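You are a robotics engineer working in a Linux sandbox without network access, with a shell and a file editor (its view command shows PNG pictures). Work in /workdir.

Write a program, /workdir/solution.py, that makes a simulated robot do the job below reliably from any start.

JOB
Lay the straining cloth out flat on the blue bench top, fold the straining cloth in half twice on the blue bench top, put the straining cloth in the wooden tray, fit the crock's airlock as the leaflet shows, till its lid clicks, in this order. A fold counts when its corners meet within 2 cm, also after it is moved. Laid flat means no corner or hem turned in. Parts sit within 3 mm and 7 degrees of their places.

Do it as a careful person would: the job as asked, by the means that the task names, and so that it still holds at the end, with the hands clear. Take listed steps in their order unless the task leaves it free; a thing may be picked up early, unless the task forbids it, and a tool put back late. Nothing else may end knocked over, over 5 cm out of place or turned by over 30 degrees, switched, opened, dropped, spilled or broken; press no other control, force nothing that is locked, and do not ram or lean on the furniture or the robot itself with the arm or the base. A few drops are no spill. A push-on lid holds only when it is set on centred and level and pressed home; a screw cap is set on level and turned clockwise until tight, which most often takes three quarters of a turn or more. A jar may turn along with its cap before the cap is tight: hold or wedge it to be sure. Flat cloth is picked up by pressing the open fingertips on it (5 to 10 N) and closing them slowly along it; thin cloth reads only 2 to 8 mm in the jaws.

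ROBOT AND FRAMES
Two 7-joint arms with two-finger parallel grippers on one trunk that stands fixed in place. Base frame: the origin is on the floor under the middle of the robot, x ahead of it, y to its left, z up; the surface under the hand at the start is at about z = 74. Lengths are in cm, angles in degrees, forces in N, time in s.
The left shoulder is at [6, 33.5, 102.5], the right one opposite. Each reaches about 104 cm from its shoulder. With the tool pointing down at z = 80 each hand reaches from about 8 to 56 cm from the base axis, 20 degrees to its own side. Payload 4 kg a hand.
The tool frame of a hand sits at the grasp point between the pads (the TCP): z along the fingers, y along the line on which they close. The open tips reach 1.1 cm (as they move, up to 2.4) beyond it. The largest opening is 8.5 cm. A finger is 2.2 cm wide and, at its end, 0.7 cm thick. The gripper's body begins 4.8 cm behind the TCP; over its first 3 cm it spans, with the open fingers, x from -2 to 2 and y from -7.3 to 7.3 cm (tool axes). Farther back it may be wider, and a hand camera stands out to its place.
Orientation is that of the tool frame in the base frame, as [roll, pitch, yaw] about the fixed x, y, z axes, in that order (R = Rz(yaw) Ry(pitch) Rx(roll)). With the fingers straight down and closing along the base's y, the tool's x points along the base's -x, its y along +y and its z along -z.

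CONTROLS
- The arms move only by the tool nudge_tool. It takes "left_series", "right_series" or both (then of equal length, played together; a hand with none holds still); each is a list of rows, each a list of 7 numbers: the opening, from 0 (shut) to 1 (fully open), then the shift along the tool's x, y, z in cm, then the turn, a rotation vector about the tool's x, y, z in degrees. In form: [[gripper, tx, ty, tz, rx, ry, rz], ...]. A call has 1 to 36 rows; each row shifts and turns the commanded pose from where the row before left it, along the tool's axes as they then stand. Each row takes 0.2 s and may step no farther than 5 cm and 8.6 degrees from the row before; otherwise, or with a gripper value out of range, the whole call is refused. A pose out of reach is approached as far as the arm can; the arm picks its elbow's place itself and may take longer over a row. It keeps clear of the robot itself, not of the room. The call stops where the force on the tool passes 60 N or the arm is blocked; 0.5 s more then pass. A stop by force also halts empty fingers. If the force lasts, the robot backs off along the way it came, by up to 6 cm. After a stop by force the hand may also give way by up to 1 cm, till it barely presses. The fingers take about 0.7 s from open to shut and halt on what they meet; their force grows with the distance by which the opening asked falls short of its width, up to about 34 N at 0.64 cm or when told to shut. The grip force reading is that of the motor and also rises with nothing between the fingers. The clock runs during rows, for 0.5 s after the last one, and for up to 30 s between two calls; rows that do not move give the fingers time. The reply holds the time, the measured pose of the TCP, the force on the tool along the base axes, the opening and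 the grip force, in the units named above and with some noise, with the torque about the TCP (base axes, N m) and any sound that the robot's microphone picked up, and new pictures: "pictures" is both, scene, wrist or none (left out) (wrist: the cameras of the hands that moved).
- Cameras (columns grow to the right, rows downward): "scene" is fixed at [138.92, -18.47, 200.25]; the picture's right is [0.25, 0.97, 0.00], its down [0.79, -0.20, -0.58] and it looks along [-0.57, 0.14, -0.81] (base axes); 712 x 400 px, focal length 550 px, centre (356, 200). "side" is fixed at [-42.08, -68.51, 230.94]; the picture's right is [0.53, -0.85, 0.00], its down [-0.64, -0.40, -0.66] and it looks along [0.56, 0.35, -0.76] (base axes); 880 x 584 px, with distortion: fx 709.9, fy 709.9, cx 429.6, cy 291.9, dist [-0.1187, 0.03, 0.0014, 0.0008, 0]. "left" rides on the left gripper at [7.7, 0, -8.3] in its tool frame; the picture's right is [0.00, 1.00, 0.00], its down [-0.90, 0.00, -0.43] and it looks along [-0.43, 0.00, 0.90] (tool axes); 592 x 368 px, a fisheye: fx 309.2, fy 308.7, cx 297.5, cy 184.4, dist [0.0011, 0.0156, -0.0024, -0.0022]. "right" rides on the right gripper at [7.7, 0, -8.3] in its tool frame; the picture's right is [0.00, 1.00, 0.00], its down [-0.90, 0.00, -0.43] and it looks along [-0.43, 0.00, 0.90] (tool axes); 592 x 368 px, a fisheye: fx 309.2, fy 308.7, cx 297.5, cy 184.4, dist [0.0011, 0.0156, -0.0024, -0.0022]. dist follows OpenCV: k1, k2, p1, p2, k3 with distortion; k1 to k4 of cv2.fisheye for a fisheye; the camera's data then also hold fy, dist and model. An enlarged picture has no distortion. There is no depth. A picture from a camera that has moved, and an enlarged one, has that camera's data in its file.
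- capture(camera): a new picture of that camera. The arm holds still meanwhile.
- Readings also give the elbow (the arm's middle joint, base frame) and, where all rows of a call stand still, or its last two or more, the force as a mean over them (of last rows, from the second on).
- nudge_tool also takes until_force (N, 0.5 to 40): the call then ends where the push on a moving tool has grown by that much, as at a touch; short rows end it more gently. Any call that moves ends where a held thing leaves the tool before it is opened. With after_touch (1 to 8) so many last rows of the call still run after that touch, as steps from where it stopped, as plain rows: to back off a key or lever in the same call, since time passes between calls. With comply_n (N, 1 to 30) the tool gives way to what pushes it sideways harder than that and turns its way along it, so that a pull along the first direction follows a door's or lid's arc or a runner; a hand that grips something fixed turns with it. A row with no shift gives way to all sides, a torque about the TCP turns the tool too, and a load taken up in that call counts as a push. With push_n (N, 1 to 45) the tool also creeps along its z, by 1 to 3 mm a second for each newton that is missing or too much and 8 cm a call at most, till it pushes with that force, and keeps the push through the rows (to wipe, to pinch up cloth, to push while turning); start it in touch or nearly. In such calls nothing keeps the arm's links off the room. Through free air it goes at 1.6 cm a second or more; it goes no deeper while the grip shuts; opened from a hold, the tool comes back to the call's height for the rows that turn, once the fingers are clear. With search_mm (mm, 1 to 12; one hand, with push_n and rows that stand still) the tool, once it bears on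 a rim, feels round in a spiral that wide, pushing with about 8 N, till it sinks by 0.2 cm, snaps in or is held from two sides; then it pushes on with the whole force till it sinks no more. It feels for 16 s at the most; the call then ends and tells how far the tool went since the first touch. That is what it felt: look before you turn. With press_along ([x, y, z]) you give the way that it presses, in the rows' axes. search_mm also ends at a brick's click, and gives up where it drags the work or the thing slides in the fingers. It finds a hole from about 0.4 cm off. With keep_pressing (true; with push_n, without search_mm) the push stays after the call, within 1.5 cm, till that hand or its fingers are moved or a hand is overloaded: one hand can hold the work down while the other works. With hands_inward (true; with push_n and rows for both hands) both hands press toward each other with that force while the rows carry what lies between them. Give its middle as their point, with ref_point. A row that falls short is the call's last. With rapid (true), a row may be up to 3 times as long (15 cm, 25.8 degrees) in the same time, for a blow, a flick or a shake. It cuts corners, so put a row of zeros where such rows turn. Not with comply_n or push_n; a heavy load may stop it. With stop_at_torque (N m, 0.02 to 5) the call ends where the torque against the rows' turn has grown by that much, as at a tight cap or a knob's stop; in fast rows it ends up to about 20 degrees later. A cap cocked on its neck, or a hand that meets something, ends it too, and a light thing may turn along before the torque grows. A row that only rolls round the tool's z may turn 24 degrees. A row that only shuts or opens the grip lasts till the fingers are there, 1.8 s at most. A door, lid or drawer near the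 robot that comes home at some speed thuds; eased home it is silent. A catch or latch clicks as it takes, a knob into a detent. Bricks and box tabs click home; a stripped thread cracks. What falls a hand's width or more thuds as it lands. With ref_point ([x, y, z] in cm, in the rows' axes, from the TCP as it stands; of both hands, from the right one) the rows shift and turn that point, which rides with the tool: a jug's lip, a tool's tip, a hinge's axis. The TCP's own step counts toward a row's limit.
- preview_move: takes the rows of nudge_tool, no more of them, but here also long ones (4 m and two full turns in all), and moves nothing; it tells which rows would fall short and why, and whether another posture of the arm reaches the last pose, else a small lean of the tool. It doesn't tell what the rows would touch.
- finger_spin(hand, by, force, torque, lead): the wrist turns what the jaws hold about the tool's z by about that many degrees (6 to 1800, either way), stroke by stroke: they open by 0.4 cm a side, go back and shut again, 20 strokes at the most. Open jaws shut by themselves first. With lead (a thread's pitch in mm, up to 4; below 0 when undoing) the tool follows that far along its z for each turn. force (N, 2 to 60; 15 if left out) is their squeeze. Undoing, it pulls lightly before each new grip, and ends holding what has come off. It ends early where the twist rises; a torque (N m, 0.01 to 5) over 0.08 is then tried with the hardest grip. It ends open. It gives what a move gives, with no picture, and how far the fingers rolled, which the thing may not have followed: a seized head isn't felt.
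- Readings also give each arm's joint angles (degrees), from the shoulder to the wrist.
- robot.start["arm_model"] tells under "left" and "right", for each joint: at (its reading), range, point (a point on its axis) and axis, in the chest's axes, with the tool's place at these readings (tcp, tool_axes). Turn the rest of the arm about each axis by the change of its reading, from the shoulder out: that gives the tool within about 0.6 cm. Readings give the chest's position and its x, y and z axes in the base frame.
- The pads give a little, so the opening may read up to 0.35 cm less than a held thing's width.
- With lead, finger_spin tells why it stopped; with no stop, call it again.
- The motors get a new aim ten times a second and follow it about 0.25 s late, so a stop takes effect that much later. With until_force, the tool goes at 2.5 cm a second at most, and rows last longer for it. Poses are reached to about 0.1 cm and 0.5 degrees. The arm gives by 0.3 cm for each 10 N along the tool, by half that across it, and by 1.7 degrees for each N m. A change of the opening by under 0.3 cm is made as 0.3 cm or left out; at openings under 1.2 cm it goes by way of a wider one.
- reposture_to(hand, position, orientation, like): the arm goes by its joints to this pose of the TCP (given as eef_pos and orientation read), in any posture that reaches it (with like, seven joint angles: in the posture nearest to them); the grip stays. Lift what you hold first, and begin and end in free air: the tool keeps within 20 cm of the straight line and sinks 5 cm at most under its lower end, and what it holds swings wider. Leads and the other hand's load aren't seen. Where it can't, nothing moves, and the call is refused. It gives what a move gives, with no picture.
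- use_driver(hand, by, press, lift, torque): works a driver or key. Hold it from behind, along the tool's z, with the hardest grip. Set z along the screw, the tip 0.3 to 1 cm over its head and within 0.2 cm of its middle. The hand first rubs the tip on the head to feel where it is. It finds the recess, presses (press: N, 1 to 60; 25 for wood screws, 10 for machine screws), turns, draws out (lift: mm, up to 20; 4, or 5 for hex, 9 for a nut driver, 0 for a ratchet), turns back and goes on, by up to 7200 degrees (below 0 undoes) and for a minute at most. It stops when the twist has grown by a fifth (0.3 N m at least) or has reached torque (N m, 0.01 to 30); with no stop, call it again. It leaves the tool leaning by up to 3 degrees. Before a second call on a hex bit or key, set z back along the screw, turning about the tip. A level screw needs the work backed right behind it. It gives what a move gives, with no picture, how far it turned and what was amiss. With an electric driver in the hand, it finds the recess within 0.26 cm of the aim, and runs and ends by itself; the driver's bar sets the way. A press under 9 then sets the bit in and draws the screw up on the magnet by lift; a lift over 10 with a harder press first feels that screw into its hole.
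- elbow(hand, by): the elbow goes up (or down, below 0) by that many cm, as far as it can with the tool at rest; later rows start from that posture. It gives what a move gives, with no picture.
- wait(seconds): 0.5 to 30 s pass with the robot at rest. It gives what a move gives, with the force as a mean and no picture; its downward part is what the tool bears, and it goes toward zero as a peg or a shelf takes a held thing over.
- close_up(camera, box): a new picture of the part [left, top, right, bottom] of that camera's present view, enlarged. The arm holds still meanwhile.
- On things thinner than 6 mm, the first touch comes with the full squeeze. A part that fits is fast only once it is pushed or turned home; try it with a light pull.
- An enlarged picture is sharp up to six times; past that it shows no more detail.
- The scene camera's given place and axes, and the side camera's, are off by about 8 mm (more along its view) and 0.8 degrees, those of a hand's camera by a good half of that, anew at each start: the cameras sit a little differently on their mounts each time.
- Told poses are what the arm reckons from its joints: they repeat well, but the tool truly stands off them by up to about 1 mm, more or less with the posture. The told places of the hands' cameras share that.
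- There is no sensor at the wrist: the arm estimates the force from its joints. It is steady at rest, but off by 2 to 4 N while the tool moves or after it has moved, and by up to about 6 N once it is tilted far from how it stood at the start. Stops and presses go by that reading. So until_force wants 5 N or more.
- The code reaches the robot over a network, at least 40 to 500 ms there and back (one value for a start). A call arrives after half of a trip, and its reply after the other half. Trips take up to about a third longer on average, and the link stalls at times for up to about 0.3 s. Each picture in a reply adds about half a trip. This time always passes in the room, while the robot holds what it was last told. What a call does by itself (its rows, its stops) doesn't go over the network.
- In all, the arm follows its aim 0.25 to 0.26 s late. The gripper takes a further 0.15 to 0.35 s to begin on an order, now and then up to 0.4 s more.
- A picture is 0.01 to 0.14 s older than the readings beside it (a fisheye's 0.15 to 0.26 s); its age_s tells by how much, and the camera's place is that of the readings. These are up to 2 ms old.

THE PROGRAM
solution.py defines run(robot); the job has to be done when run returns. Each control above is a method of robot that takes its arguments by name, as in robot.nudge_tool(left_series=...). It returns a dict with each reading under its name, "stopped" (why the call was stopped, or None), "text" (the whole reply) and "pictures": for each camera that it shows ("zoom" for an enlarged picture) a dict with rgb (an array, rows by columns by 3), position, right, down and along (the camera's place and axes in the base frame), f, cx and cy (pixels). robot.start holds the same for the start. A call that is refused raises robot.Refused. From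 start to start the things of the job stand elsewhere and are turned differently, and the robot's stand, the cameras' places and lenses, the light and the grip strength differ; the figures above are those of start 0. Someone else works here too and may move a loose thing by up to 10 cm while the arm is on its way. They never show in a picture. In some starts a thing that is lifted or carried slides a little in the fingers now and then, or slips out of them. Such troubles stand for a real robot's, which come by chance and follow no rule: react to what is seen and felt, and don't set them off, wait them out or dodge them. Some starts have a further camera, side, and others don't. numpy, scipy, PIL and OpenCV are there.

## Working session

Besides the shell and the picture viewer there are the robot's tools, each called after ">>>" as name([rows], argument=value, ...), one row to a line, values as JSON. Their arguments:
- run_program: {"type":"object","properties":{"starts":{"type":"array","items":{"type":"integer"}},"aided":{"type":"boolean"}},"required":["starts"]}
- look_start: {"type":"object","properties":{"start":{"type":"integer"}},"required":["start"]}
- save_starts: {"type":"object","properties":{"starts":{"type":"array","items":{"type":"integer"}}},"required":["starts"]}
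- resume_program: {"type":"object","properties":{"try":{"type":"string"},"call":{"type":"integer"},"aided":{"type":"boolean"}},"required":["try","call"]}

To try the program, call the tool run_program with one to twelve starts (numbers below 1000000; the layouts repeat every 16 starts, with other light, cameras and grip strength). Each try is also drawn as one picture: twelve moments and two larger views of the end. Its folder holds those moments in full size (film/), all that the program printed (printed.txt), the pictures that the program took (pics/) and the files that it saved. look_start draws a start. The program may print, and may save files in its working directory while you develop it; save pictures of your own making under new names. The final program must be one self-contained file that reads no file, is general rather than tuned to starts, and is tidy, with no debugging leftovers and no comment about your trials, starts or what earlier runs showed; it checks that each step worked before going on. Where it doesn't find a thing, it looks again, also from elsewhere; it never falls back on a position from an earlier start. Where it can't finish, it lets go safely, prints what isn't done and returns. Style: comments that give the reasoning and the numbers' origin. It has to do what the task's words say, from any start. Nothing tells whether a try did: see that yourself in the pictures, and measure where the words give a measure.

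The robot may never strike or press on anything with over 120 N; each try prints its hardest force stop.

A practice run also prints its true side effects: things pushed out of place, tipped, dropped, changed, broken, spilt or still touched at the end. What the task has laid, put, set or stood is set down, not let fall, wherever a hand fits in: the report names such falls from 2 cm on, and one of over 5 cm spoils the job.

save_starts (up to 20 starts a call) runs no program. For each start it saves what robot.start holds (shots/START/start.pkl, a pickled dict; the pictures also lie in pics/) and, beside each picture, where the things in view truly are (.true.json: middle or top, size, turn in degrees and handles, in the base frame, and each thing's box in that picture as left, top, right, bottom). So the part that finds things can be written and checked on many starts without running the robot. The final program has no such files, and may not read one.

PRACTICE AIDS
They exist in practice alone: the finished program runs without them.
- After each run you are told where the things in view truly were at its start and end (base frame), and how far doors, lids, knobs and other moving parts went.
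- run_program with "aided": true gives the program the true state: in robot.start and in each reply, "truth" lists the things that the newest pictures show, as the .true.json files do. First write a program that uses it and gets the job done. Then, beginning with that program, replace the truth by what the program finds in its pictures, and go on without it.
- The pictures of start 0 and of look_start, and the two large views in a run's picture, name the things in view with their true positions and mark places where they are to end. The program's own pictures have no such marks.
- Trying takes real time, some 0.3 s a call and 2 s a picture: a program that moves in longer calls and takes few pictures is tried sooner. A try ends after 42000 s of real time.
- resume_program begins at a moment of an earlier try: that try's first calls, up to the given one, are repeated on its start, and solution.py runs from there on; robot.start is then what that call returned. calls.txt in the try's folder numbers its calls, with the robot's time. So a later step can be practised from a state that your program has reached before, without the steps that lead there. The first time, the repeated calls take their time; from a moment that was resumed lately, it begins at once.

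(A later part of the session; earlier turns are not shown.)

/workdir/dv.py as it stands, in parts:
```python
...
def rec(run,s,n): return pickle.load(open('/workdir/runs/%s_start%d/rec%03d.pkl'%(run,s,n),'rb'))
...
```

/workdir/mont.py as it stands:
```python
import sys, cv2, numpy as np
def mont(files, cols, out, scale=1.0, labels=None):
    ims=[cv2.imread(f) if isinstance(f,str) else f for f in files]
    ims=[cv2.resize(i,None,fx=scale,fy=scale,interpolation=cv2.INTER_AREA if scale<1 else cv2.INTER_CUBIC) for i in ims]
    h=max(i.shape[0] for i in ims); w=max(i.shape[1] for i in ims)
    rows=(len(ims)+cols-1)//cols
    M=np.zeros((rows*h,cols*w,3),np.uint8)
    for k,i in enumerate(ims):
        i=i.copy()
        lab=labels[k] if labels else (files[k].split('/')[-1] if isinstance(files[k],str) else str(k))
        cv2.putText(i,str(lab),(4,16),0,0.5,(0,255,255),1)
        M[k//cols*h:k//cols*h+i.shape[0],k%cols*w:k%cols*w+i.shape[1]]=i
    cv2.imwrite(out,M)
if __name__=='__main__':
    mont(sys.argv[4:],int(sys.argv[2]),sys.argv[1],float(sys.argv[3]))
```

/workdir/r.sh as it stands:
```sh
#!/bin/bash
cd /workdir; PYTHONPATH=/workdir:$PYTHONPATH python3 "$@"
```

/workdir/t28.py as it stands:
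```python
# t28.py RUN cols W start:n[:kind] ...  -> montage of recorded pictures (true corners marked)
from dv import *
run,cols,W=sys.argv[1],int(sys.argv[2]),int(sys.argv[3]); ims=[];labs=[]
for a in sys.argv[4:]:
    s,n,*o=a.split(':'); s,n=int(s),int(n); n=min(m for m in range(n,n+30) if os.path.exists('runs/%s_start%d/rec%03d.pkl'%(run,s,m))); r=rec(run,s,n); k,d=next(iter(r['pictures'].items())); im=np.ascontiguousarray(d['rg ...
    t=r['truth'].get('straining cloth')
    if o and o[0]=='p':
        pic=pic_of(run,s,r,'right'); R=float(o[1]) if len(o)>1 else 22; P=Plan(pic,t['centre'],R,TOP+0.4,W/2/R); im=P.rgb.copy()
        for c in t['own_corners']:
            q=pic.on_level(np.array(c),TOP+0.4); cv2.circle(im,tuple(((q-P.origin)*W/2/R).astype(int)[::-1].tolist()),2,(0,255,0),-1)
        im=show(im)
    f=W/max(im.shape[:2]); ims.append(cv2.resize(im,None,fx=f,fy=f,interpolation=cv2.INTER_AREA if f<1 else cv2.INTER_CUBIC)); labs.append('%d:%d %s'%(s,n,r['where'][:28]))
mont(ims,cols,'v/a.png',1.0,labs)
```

View /workdir/v/a.png

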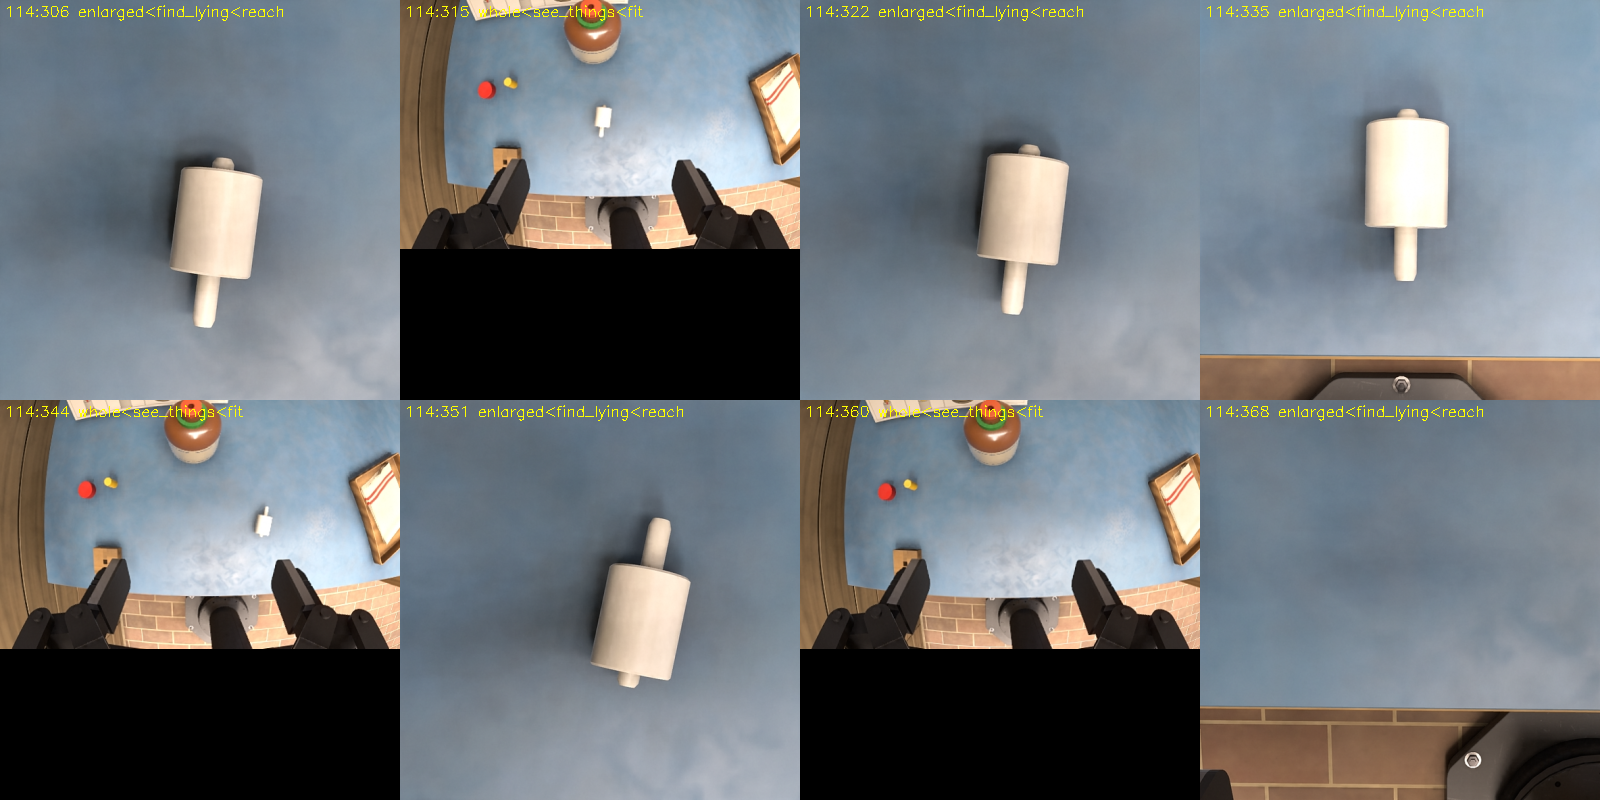

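```bash
cd /workdir; sed -n '1,/CLOTH END/p' runs/031_start112/log.txt | awk '/#13[0-9] /{f=1} f' | grep -v "no truth$" | sed 's/ J\[[^]]*\]//g; s/<put_cloth_away//g' | cut -c1-215 | sed -n 40,175p
```

```text
  #167 t416.5 fold<fold_twice | l p[60.9, -9.6, 83.8] F[0, -3, 0] g0.15/31 | r p[60.8, -47.1, 83.6] F[2, 1, 1] g0.15/30
  #168 capture whole<fold<fold_twice
  #169 capture whole<fold<fold_twice
  #170 t420.3 fold<fold_twice | l p[67.6, -10.1, 78.0] F[2, -1, 2] g0.15/30 | r p[66.5, -46.8, 77.9] F[0, 0, 2] g0.15/30
  #171 close_up peek<let_go_of_faces<fold
  #172 t425.3 let_go_of_faces<fold<fold_twice | l p[67.4, -6.6, 81.8] F[1, -1, 1] g1.95/0 | r p[66.5, -50.1, 81.9] F[2, -3, 1] g1.95/0
  #173 close_up peek<let_go_of_faces<fold
  #174 t428.3 let_go_of_faces<fold<fold_twice | l p[67.4, -4.6, 91.9] F[0, -1, 1] g1.95/0 | r p[66.2, -52.2, 91.9] F[1, -2, 2] g1.95/0
  #175 t433.7 rest<let_go_of_faces<fold | l p[49.0, 31.2, 101.8] F[0, 1, 0] g8.53/0 | r p[49.0, -31.1, 102.0] F[-1, -1, 0] g8.53/0
  #176 t437.2 see_cloth<see<fold | l p[49.0, 31.2, 101.8] F[1, 0, 0] g8.53/0 | r p[56.2, -44.0, 115.2] F[0, -1, 1] g8.53/0
  #177 close_up enlarged<see_cloth<see
SEEN open 0.51 angle -1.0 size [17.2 39. ] gaps [0.1 0.1 0.1 0. ] sides [ 0.6  0.1  0.5 -0.2] spill 0.5 corners [[51.1, -8.2], [50.4, -47.9], [67.7, -48.0], [68.2, -8.5]] 
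MISSES [1.04 1.13 0.52 0.67] [0.36 0.27]
  #178 t446.2 slide<quarter_turn<fold_twice | l p[57.2, -13.3, 79.9] F[1, 0, 1] g1.43/0 | r p[62.2, -43.2, 79.7] F[0, -1, 2] g1.52/0
  #179 t448.3 slide<quarter_turn<fold_twice | l p[57.2, -12.9, 76.6] F[2, 1, 8] g1.52/0 | r p[62.3, -43.6, 76.3] F[1, -4, 9] g1.67/0
  #180 t453.5 slide<quarter_turn<fold_twice | l p[46.8, -13.7, 76.2] F[2, 1, 6] g1.61/0 | r p[72.7, -31.0, 76.2] F[0, -3, 6] g1.67/0
  #181 t458.3 slide<quarter_turn<fold_twice | l p[44.4, -19.2, 76.2] F[2, 1, 6] g1.61/0 | r p[75.5, -14.3, 76.5] F[1, -3, 7] g1.67/0
  #182 t460.1 slide<quarter_turn<fold_twice | l p[42.4, -19.5, 83.8] F[1, 0, 0] g1.43/0 | r p[77.3, -13.9, 84.0] F[0, -2, 1] g1.52/0
  #183 capture peek<slide<quarter_turn
  #184 t465.1 see_cloth<see<quarter_turn | l p[49.0, 31.2, 101.8] F[1, 0, 1] g8.53/0 | r p[56.2, -32.6, 115.3] F[1, -1, 1] g8.53/0
  #185 close_up enlarged<see_cloth<see
SEEN open 0.51 angle 1.5 size [39.  17.2] gaps [0.  0.2 0.1 0.2] sides [-0.1  0.8 -0.   0.4] spill 0.8 corners [[40.5, -8.9], [40.4, -26.0], [80.2, -25.0], [79.9, -7.9]] 
  #186 t473.9 slide<slide_near_side<at_edge | l p[47.2, -11.8, 79.8] F[2, 1, 0] g1.43/0 | r p[46.9, -22.4, 80.0] F[1, -1, 2] g1.52/0
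  #187 t476.0 slide<slide_near_side<at_edge | l p[47.4, -11.6, 76.2] F[1, 1, 4] g1.61/0 | r p[47.0, -22.6, 76.3] F[1, -3, 6] g1.64/0
  #188 t478.4 slide<slide_near_side<at_edge | l p[41.6, -11.7, 76.2] F[2, 1, 3] g1.61/0 | r p[40.8, -22.7, 76.2] F[3, -2, 6] g1.64/0
  #189 t480.7 slide<slide_near_side<at_edge | l p[41.5, -9.7, 83.9] F[0, 0, 2] g1.43/0 | r p[40.8, -24.7, 84.1] F[1, -2, 1] g1.52/0
  #190 capture peek<slide<slide_near_side
  #191 t486.4 see_cloth<see<at_edge | l p[49.0, 31.2, 101.9] F[1, 0, 0] g8.53/0 | r p[56.2, -32.5, 115.4] F[0, -2, 1] g8.53/0
  #192 close_up enlarged<see_cloth<see
SEEN open 0.50 angle -0.5 size [39.  17.2] gaps [0.1 0.6 0.2 0.2] sides [-0.5  0.3  0.1 -0. ] spill 0.4 corners [[35.5, -9.2], [34.7, -25.9], [74.0, -26.5], [74.5, -9.3]] 
  #193 t491.4 take_corners<fold<fold_twice | l p[58.0, 4.1, 100.7] F[0, -1, 0] g6.51/0 | r p[58.1, -38.8, 100.9] F[2, -2, 2] g6.51/0
  #194 t492.7 lift_elbow<take_corners<fold | l p[58.0, 4.1, 100.7] F[0, -1, 0] g6.51/0 | left hand out of reach, approached as far as the arm can: row 1
  #195 t494.6 take_corners<fold<fold_twice | l p[55.2, -5.3, 97.1] F[0, -1, 0] g6.51/0 | r p[55.1, -29.2, 97.3] F[1, -2, 3] g6.51/0
  #196 t496.7 take_corners<fold<fold_twice | l p[46.1, -5.3, 93.9] F[2, -1, 1] g6.51/0 | r p[46.1, -29.4, 94.1] F[2, -3, 2] g6.51/0
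  #197 t498.6 take_corners<fold<fold_twice | l p[38.2, -5.9, 88.9] F[1, 0, -1] g6.51/0 | r p[38.2, -28.8, 89.1] F[2, -2, 3] g6.51/0
  #198 t500.6 take_corners<fold<fold_twice | l p[34.6, -6.4, 82.9] F[1, -1, 0] g6.51/0 | r p[34.6, -28.3, 83.1] F[2, -1, 3] g6.51/0
  #199 t502.1 take_corners<fold<fold_twice | l p[34.5, -6.5, 74.4] F[1, -1, 0] g6.51/0 | r p[34.4, -28.2, 74.7] F[2, -3, 3] g6.51/0
  #200 capture wrists<take_corners<fold
  #201 capture wrists<take_corners<fold
  #202 t508.7 take_corners<fold<fold_twice | l p[35.5, -9.6, 75.2] F[0, -4, 0] g0.25/31 | r p[35.5, -25.1, 75.4] F[3, 2, 2] g0.28/8
  #203 t511.6 squeeze<take_corners<fold | r p[35.4, -25.3, 75.4] F[2, -1, 3] g0.25/30
  #204 capture wrists<take_corners<fold
  #205 capture wrists<take_corners<fold
  #206 close_up peek<take_corners<fold
  #207 t515.5 fold<fold_twice | l p[33.1, -9.8, 76.1] F[2, 0, -1] g0.25/31 | r p[33.0, -25.0, 76.3] F[2, -3, 3] g0.25/30
  #208 close_up peek<fold<fold_twice
  #209 t518.4 fold<fold_twice | l p[35.1, -9.8, 80.4] F[1, 0, 1] g0.25/30 | r p[35.0, -25.0, 80.5] F[2, -1, 2] g0.25/30
  #210 t520.4 fold<fold_twice | l p[38.9, -9.9, 86.6] F[1, -1, 0] g0.25/31 | r p[38.7, -25.2, 86.6] F[2, -1, 2] g0.25/30
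  #211 t522.5 fold<fold_twice | l p[45.5, -10.2, 91.5] F[1, -1, 2] g0.25/30 | r p[45.2, -25.3, 91.3] F[3, 0, 2] g0.25/30
  #212 t524.0 lift_elbow<fold<fold_twice | l p[45.5, -10.2, 91.5] F[2, -3, 1] g0.25/30 | left hand out of reach, approached as far as the arm can: row 1
  #213 t526.0 fold<fold_twice | l p[52.1, -10.5, 93.6] F[0, -3, 1] g0.25/30 | r p[51.6, -25.5, 93.3] F[1, 1, 2] g0.25/30
  #214 t527.8 fold<fold_twice | l p[58.7, -10.9, 90.3] F[1, -4, 2] g0.25/30 | r p[58.0, -25.5, 90.1] F[2, 1, 2] g0.25/31
  #215 capture wrists<fold<fold_twice
  #216 capture wrists<fold<fold_twice
  #217 t531.4 fold<fold_twice | l p[64.6, -11.3, 84.7] F[0, -3, 1] g0.25/31 | r p[63.7, -25.5, 84.6] F[1, 2, 2] g0.28/30
  #218 capture whole<fold<fold_twice
  #219 t534.5 fold<fold_twice | l p[71.0, -12.0, 78.6] F[0, -3, 2] g0.28/30 | r p[70.2, -25.6, 79.2] F[1, 2, 1] g0.28/30
  #220 close_up peek<let_go_of_faces<fold
  #221 t538.7 let_go_of_faces<fold<fold_twice | r p[70.3, -29.2, 83.4] F[2, -2, 1] g3.35/0
  #222 close_up peek<let_go_of_faces<fold
  #223 t542.9 let_go_of_faces<fold<fold_twice | l p[71.1, -8.5, 82.5] F[2, -2, 2] g1.95/0
  #224 close_up peek<let_go_of_faces<fold
  #225 t545.2 let_go_of_faces<fold<fold_twice | l p[71.1, -6.4, 92.5] F[1, 0, 0] g1.95/0 | r p[70.1, -31.3, 93.3] F[1, -2, 2] g3.35/0
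  #226 t550.6 rest<let_go_of_faces<fold | l p[48.9, 31.2, 101.9] F[1, -1, -2] g8.53/0 | r p[49.0, -31.0, 102.2] F[0, -2, 0] g8.53/0
  #227 t554.2 see_cloth<see<fold | l p[49.0, 31.2, 101.9] F[1, -1, -2] g8.53/0 | r p[56.2, -34.4, 115.4] F[0, -2, 0] g8.53/0
  #228 close_up enlarged<see_cloth<see
SEEN open 0.26 angle -1.0 size [19.5 17.2] gaps [0.2 0.2 0.8 0.2] sides [ 0.1  1.6  0.4 -0.3] spill 1.1 corners [[54.2, -9.1], [53.4, -26.4], [74.5, -26.8], [73.4, -9.2]] 
MISSES [0.34 0.39] [1.08]
  #229 t562.5 slide<quarter_turn<put_in_tray | l p[69.5, -12.7, 79.7] F[1, 0, 0] g1.52/0 | r p[58.6, -23.1, 79.8] F[1, -2, 2] g1.43/0
  #230 t564.6 slide<quarter_turn<put_in_tray | l p[69.9, -12.5, 76.8] F[1, 1, 10] g1.61/0 | r p[58.6, -23.2, 76.8] F[-5, -2, 17] g1.52/0
  #231 t570.0 slide<quarter_turn<put_in_tray | l p[44.1, -11.4, 76.5] F[5, 1, 11] g1.67/1 | r p[54.4, -23.0, 76.5] F[3, -3, 12] g1.61/0
  #232 t572.4 slide<quarter_turn<put_in_tray | l p[42.4, -9.8, 83.6] F[2, 1, 0] g1.49/0 | r p[55.3, -24.3, 83.8] F[0, 1, 1] g1.43/0
  #233 capture peek<slide<quarter_turn
  #234 t577.0 see_cloth<see_front<quarter_turn | l p[48.9, 31.1, 101.9] F[1, 0, 0] g8.53/0 | r p[56.2, -32.7, 115.3] F[0, -1, 1] g8.53/0
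  #235 close_up enlarged<see_cloth<see_front
SEEN open 0.26 angle -3.5 size [17.2  19.61] gaps [0.2 0.3 0.3 0.8] sides [0. 0. 0. 0.] spill 0.0 corners [[41.0, -7.0], [39.8, -26.6], [57.0, -27.7], [58.2, -8.1]] 
  #236 t584.9 slide<slide_near_side<at_edge | l p[47.3, -11.1, 79.9] F[2, 0, 1] g1.49/0 | r p[46.7, -23.3, 80.0] F[1, 0, 0] g1.52/0
  #237 t587.0 slide<slide_near_side<at_edge | l p[47.5, -10.8, 76.5] F[1, 4, 7] g1.61/0 | r p[46.8, -23.6, 76.3] F[1, -4, 9] g1.71/1
  #238 t589.2 slide<slide_near_side<at_edge | l p[41.1, -10.9, 76.3] F[2, 2, 7] g1.67/0 | r p[41.2, -23.5, 76.3] F[2, -2, 8] g1.71/0
  #239 t591.5 slide<slide_near_side<at_edge | l p[40.8, -8.8, 83.9] F[1, -1, 2] g1.49/0 | r p[41.0, -25.4, 84.0] F[0, 0, 2] g1.52/0
  #240 capture peek<slide<slide_near_side
  #241 t596.3 see_cloth<see_front<at_edge | l p[48.9, 31.2, 101.9] F[1, 0, 0] g8.53/0 | r p[56.3, -32.8, 115.4] F[1, 0, 3] g8.53/0
  #242 close_up enlarged<see_cloth<see_front
SEEN open 0.25 angle -1.5 size [17.2  18.87] gaps [0.8 0.1 0.5 1.1] sides [0. 0. 0. 0.] spill 0.0 corners [[34.9, -7.6], [34.6, -26.5], [51.8, -26.9], [52.1, -8.1]] 
  #243 t601.4 see_tray<move_tray<take_corners | l p[48.9, 31.2, 101.9] F[0, 0, 0] g8.53/0 | r p[73.7, -57.8, 110.9] F[1, -3, 0] g8.53/0
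  #244 capture whole<see_tray<move_tray
TRAYVOTES 45
  #245 t605.2 move_tray<take_corners<put_in_tray | r p[84.9, -47.9, 81.6] F[1, -2, 1] g3.44/0
  #246 t607.5 move_tray<take_corners<put_in_tray | r p[84.9, -47.9, 78.3] F[0, -1, 2] g3.44/0
  #247 t609.5 move_tray<take_corners<put_in_tray | r p[84.9, -47.9, 78.3] F[0, 0, 1] g0.40/28
  #248 t615.7 move_tray<take_corners<put_in_tray | r p[60.6, -4.0, 78.6] F[2, -2, 1] g0.40/28
  #249 t618.6 move_tray<take_corners<put_in_tray | r p[60.5, -4.1, 84.2] F[0, -1, 1] g3.01/0
  #250 t621.3 see_tray<move_tray<take_corners | l p[48.9, 31.2, 101.9] F[2, 0, 0] g8.53/0 | r p[55.1, -17.2, 111.4] F[0, -2, 0] g8.53/0
  #251 capture whole<see_tray<move_tray
TRAYVOTES 95
  #252 t625.4 take_corners<put_in_tray | l p[58.0, 5.0, 100.8] F[0, 0, 1] g7.53/0 | r p[58.2, -38.8, 100.9] F[1, 0, 1] g7.53/0
  #253 t626.9 lift_elbow<take_corners<put_in_tray | r p[58.2, -38.9, 100.9] F[1, 0, 1] g7.53/0 | right hand out of reach, approached as far as the arm can: row 1
  #254 t628.1 lift_elbow<take_corners<put_in_tray | l p[58.0, 5.1, 100.8] F[0, 0, 1] g7.53/0 | left hand out of reach, approached as far as the arm can: row 1
  #255 t630.8 take_corners<put_in_tray | l p[54.9, -4.6, 97.2] F[0, 0, 1] g7.53/0 | r p[55.1, -29.5, 97.1] F[1, -2, 0] g7.53/0
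  #256 t633.2 take_corners<put_in_tray | l p[46.0, -4.5, 94.0] F[0, -1, 1] g7.53/0 | r p[46.1, -29.6, 94.0] F[2, -2, 2] g7.53/0
  #257 t635.4 take_corners<put_in_tray | l p[38.0, -5.1, 88.9] F[0, 1, 2] g7.53/0 | r p[38.2, -29.1, 89.0] F[2, -3, 2] g7.53/0
  #258 t637.3 take_corners<put_in_tray | l p[34.5, -5.6, 83.0] F[0, 0, 1] g7.53/0 | r p[34.6, -28.6, 83.0] F[1, -1, 2] g7.53/0
  #259 t639.6 take_corners<put_in_tray | l p[34.4, -5.7, 74.6] F[2, 0, 1] g7.53/0 | r p[34.5, -28.5, 74.7] F[2, -3, 3] g7.53/0
  #260 capture wrists<take_corners<put_in_tray
  #261 capture wrists<take_corners<put_in_tray
  #262 t646.2 take_corners<put_in_tray | l p[35.4, -8.7, 75.4] F[1, -3, 2] g0.40/30 | r p[35.5, -25.4, 75.6] F[2, 1, 4] g0.47/30
  #263 capture wrists<take_corners<put_in_tray
  #264 capture wrists<take_corners<put_in_tray
  #265 close_up peek<take_corners<put_in_tray
  #266 t650.3 draw_by_faces<put_in_tray | l p[37.5, -9.5, 82.9] F[1, 0, 2] g0.40/31 | r p[37.6, -25.4, 83.1] F[1, -1, 2] g0.43/30
  #267 t653.0 draw_by_faces<put_in_tray | l p[38.4, -9.5, 90.2] F[1, -1, 1] g0.40/30 | r p[38.6, -25.4, 90.2] F[2, -1, 2] g0.43/30
  #268 t655.0 draw_by_faces<put_in_tray | l p[39.4, -9.5, 98.2] F[0, -1, 0] g0.40/31 | r p[39.5, -25.4, 98.4] F[1, 0, 1] g0.43/31
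  #269 t656.9 draw_by_faces<put_in_tray | l p[34.1, -9.7, 98.2] F[1, -4, 0] g0.40/30 | r p[34.3, -25.4, 98.3] F[2, 2, 3] g0.43/31
  #270 t658.9 draw_by_faces<put_in_tray | l p[34.2, -9.6, 89.2] F[1, -3, 2] g0.40/30 | r p[34.3, -25.3, 89.3] F[2, 1, 2] g0.43/30
  #271 close_up peek<draw_by_faces<put_in_tray
  #272 t665.8 draw_by_faces<put_in_tray | l p[73.6, -10.2, 79.7] F[0, -1, 0] g0.40/31 | r p[74.0, -24.4, 79.6] F[2, 1, 0] g0.43/30
  #273 close_up peek<let_go_of_faces<put_in_tray
  #274 t670.0 let_go_of_faces<put_in_tray | r p[74.1, -28.1, 83.6] F[1, -2, 1] g3.44/0
  #275 close_up peek<let_go_of_faces<put_in_tray
  #276 t674.8 let_go_of_faces<put_in_tray | l p[73.7, -6.6, 83.6] F[0, 1, 1] g2.01/0
  #277 close_up peek<let_go_of_faces<put_in_tray
  #278 t677.2 let_go_of_faces<put_in_tray | l p[73.6, -4.5, 93.6] F[0, 0, 0] g2.01/0 | r p[73.8, -30.1, 93.6] F[1, -1, 2] g3.44/0
  #279 t682.9 rest<let_go_of_faces<put_in_tray | l p[48.9, 31.2, 102.0] F[1, 0, 0] g8.49/0 | r p[49.2, -31.2, 102.1] F[-1, -1, 0] g8.49/0
  #280 t684.5 lift_elbow<rest<let_go_of_faces | r p[49.2, -31.2, 102.1] F[-1, 0, 0] g8.49/0 | right hand out of reach, approached as far as the arm can: row 1
  #281 t686.6 see_tray<see_cloth_in_tray<check_in_tray | l p[48.9, 31.1, 102.0] F[1, -1, 0] g8.49/0 | r p[55.8, -17.1, 111.3] F[0, -2, 1] g8.49/0
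  #282 capture whole<see_tray<see_cloth_in_tray
TRAYVOTES 97
  #283 close_up enlarged<see_cloth_in_tray<check_in_tray
SEEN open 0.27 angle 2.5 size [17.2 19.5] gaps [0.4 0.3 0.1 0.2] sides [ 1.4 -0.2  1.6 -0.5] spill 1.5 corners [[59.4, -7.4], [60.2, -28.2], [77.2, -27.4], [76.2, -6.4]] 
  #284 t690.1 rest<pat<put_in_tray | r p[49.1, -31.2, 102.1] F[-1, 0, -1] g8.49/0
  #285 t694.0 pat<put_in_tray | l p[75.2, -7.0, 82.0] F[0, 1, 0] g1.43/0
  #286 t695.8 pat<put_in_tray | l p[75.2, -7.1, 78.4] F[0, 0, 1] g1.43/0
  #287 t698.7 pat<put_in_tray | l p[75.4, -7.1, 77.4] F[1, 2, 7] g1.43/0
  #288 close_up peek<pat<put_in_tray
  #289 t701.0 pat<put_in_tray | l p[75.2, -7.0, 86.7] F[2, 1, -1] g1.43/0
  #290 capture peek<pat<put_in_tray
```

```bash
cd /workdir; cat cm.py; python3 cm.py 031 200 112 126 115
```

```text
import sys,glob,cv2,numpy as np
# cm.py run starts... : one row of cloth looks per start
run=sys.argv[1]; rows=[]; W=int(sys.argv[2]); n=1200//W
for s in sys.argv[3:]:
    fs=sorted(glob.glob('runs/%s_start%s/c*.jpg'%(run,s))); ims=[]
    for f in fs:
        im=cv2.resize(cv2.imread(f),(W,W),interpolation=cv2.INTER_AREA); cv2.putText(im,'%s:%s'%(s,f[-7:-4]),(2,12),0,0.45,(0,0,255),1); ims.append(im)
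    while len(ims)%n: ims.append(np.zeros((W,W,3),np.uint8))
    rows+=[np.hstack(ims[k:k+n]) for k in range(0,len(ims),n)]
cv2.imwrite('v/cm.png',np.vstack(rows))
```

```bash
cd /workdir; ./r.sh t28.py 031 4 400 112:185 112:192 112:200 112:201 112:204 112:205 112:206 112:208 112:220 112:222 112:224 112:228 112:235 112:242 112:265 112:283
```

```text
(no output)
```

View /workdir/v/a.png

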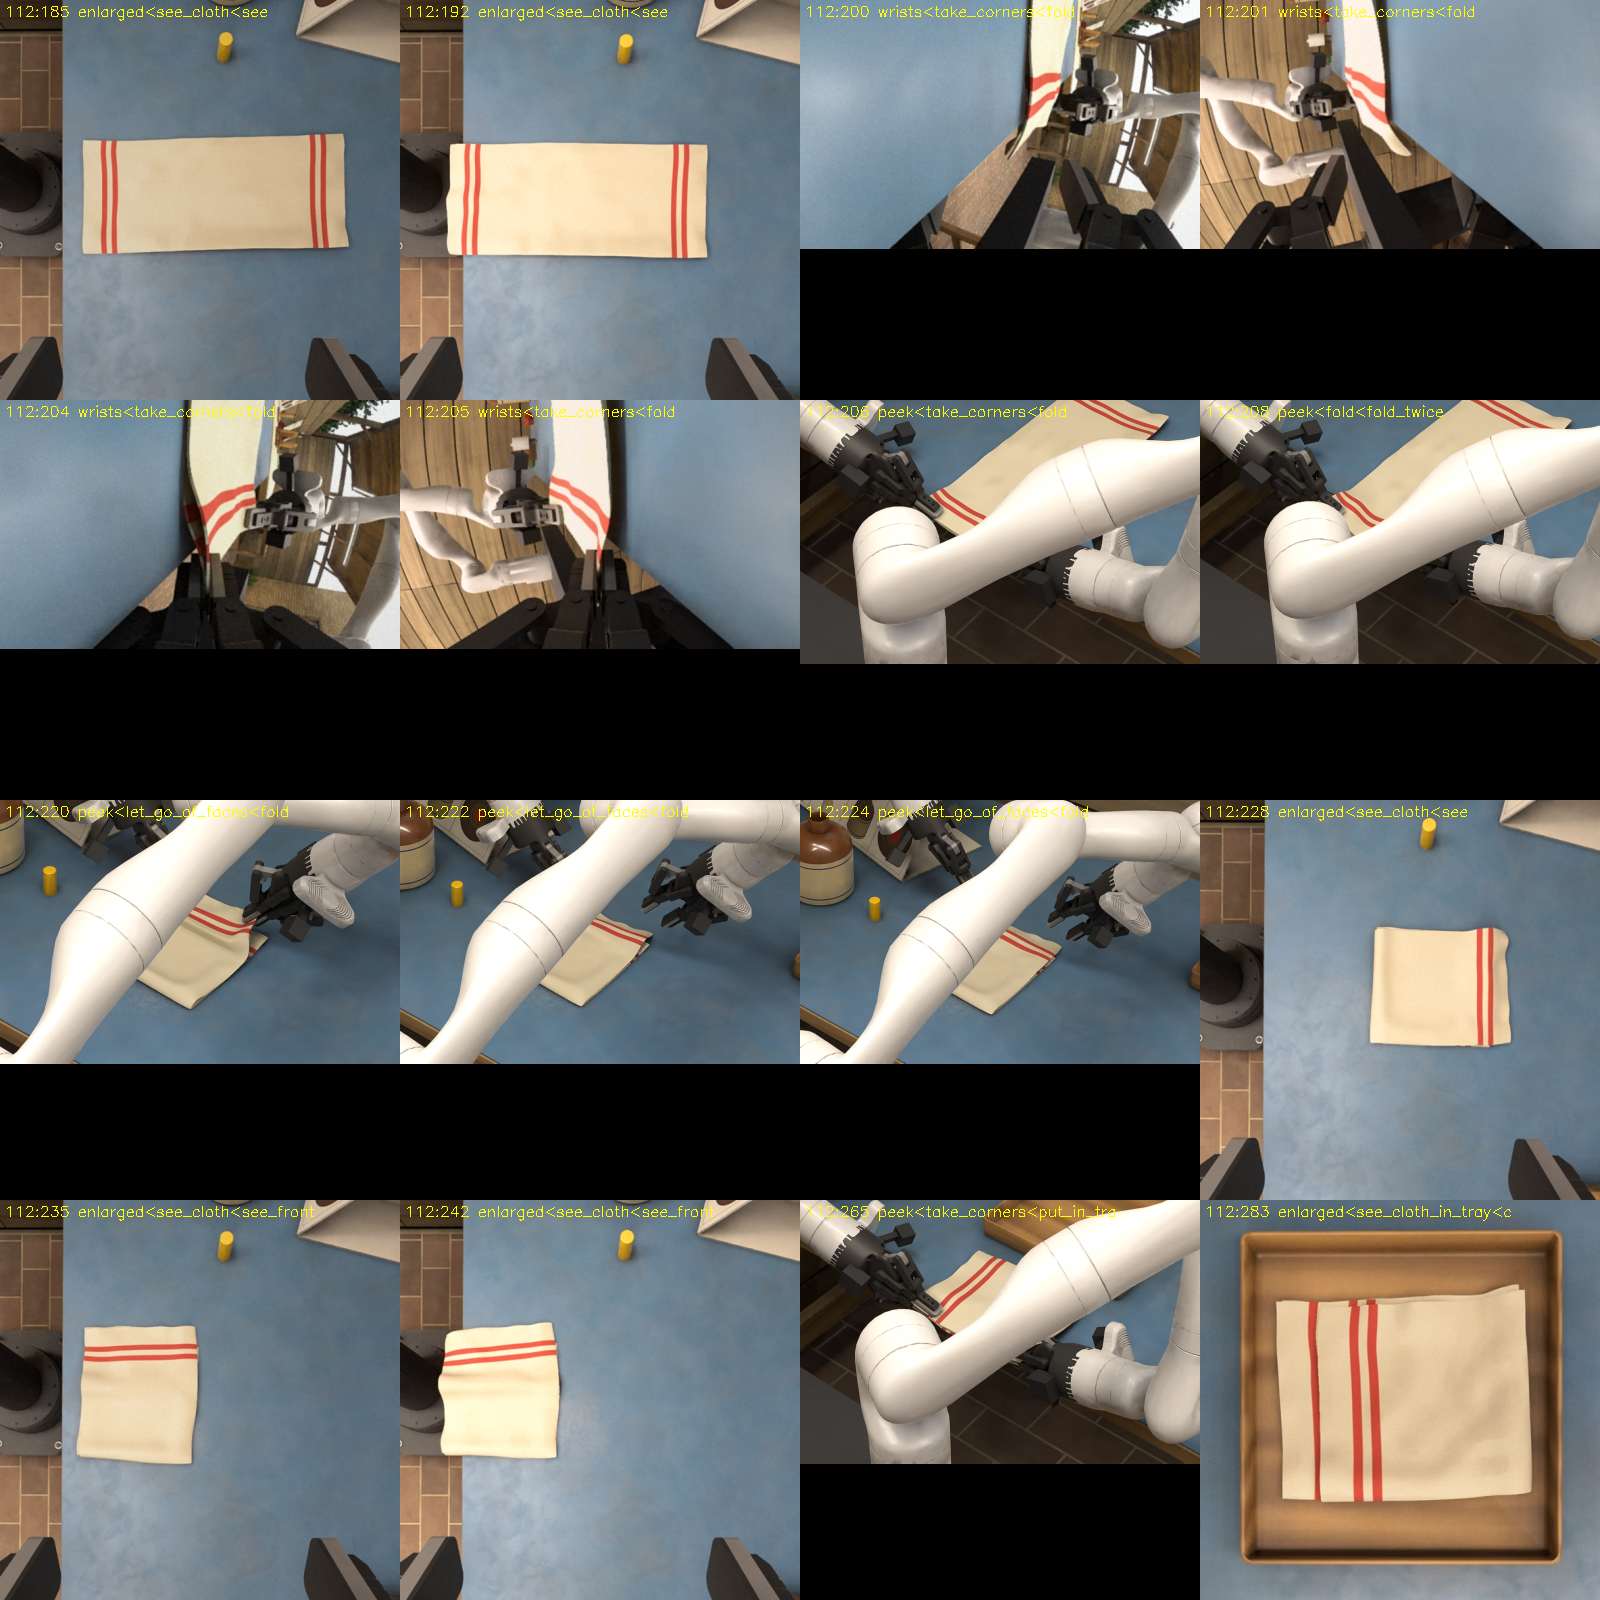

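```bash
cd /workdir; cat > t49.py <<'EOF'
# t49.py RUN cols W start:n:cx:cy:half ... plan crops or raw crops
from dv import *
run,cols,W=sys.argv[1],int(sys.argv[2]),int(sys.argv[3]); ims=[];labs=[]
for a in sys.argv[4:]:
    s,n,*o=a.split(':'); s,n=int(s),int(n); r=rec(run,s,n); k,d=next(iter(r['pictures'].items())); im=np.ascontiguousarray(d['rgb'][...,::-1])
    if o:
        cx,cy,h=map(float,o); H,Wd=im.shape[:2]; m=max(H,Wd); x0,y0=int(max(0,cx*Wd-h*m)),int(max(0,cy*H-h*m)); im=im[y0:y0+int(2*h*m),x0:x0+int(2*h*m)]
    f=W/max(im.shape[:2]); ims.append(cv2.resize(im,None,fx=f,fy=f,interpolation=cv2.INTER_AREA if f<1 else cv2.INTER_CUBIC)); labs.append('%d:%d %s'%(s,n,r['where'][:28]))
mont(ims,cols,'v/a.png',1.0,labs)
EOF
./r.sh t49.py 031 3 500 112:228:0.6:0.47:0.22 112:235:0.35:0.48:0.22 112:242:0.27:0.48:0.22 112:260:0.5:0.35:0.2 112:261:0.5:0.35:0.2 112:263:0.5:0.35:0.2 112:264:0.5:0.35:0.2 112:271 112:275
```

```text
(no output)
```

View /workdir/v/a.png

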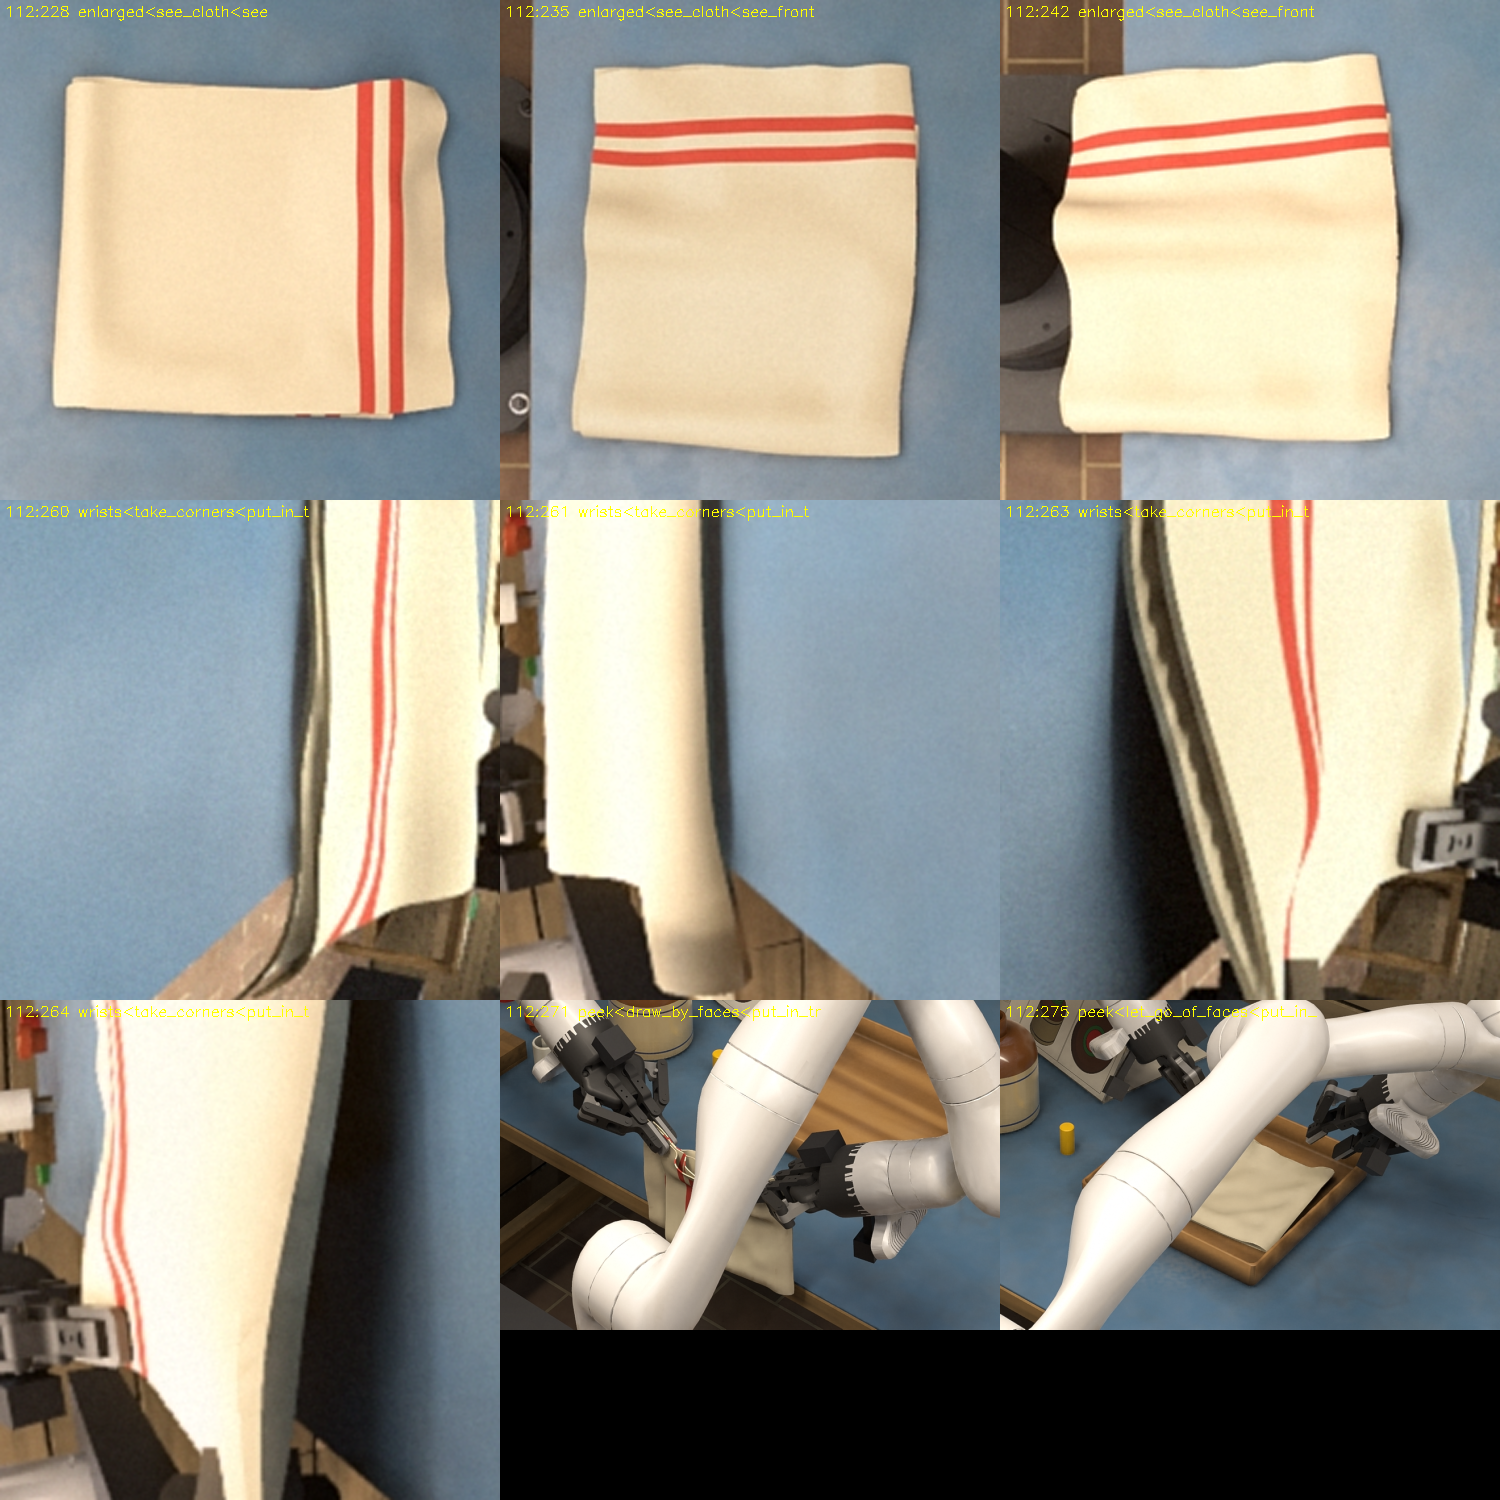

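```bash
cd /workdir; for s in 127 124 126 119 112 115 122 123 125 117 114 121; do echo "== $s"; grep "^FAR" runs/031_start$s/log.txt | sed 's/no truth//' | tr '\n' ';'; echo; done; ./r.sh t49.py 031 3 600 112:215 112:218 112:216 126:0 2>/dev/null || ./r.sh t49.py 031 3 592 112:215 112:218 112:216
```

```text
== 127
FAR left [72.52 -8.23] was [75.02 -8.13] ;FAR right [ 72.34 -42.9 ] was [ 74.74 -42.8 ] ;FAR left [ 67.74 -13.54] was [ 70.04 -12.94] ;
== 124
FAR left [77.86 -8.19] was [79.76 -8.29] ;FAR right [ 77.38 -42.37] was [ 79.48 -42.57] ;FAR left [72.96 -9.79] was [74.86 -9.19] ;
== 126
FAR left [73.26 -7.77] was [74.86 -7.67] ;FAR right [ 72.15 -46.8 ] was [ 74.45 -47.2 ] ;FAR left [ 77.67 -16.26] was [ 79.57 -15.66] ;
== 119
FAR left [71.96 10.83] was [74.86 11.03] ;FAR right [ 72.49 -28.79] was [ 74.59 -28.79] ;FAR left [77.21  5.48] was [80.11  5.78] ;
== 112
FAR left [68.11 -8.89] was [69.71 -8.59] ;FAR right [ 67.48 -48.18] was [ 69.68 -48.18] ;FAR left [72.37 -9.47] was [74.47 -9.27] ;
== 115
FAR left [73.2  -5.25] was [74.8  -4.85] ;FAR right [ 72.68 -39.73] was [ 74.78 -39.13] ;FAR left [68.07 -5.21] was [69.77 -4.41] ;
== 122
FAR left [72.85  0.67] was [74.65  0.57] ;FAR right [ 72.49 -34.41] was [ 74.89 -33.91] ;FAR left [67.35  0.4 ] was [69.45  1.1 ] ;
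== 123
FAR left [ 67.92 -18.13] was [ 70.02 -17.93] ;FAR right [ 67.65 -52.75] was [ 70.25 -52.65] ;FAR left [ 62.91 -17.55] was [ 64.81 -16.95] ;
== 125
FAR left [67.44 -6.73] was [70.04 -7.23] ;FAR right [ 67.77 -41.41] was [ 69.77 -41.61] ;FAR left [62.12 -9.85] was [64.32 -9.45] ;
== 117
FAR left [72.17 -2.44] was [74.87 -3.24] ;FAR right [ 72.49 -37.48] was [ 74.79 -37.78] ;FAR left [67.   -2.74] was [69.4  -2.44] ;
== 114
FAR left [71.96 -6.07] was [74.56 -5.57] ;FAR right [ 72.23 -40.63] was [ 74.53 -40.03] ;FAR left [67.1  -7.68] was [69.7  -7.08] ;
== 121
FAR left [72.58 -8.07] was [74.98 -8.27] ;FAR right [ 72.5  -42.59] was [ 74.8  -42.89] ;FAR left [67.33 -9.38] was [69.63 -8.38] ;
```

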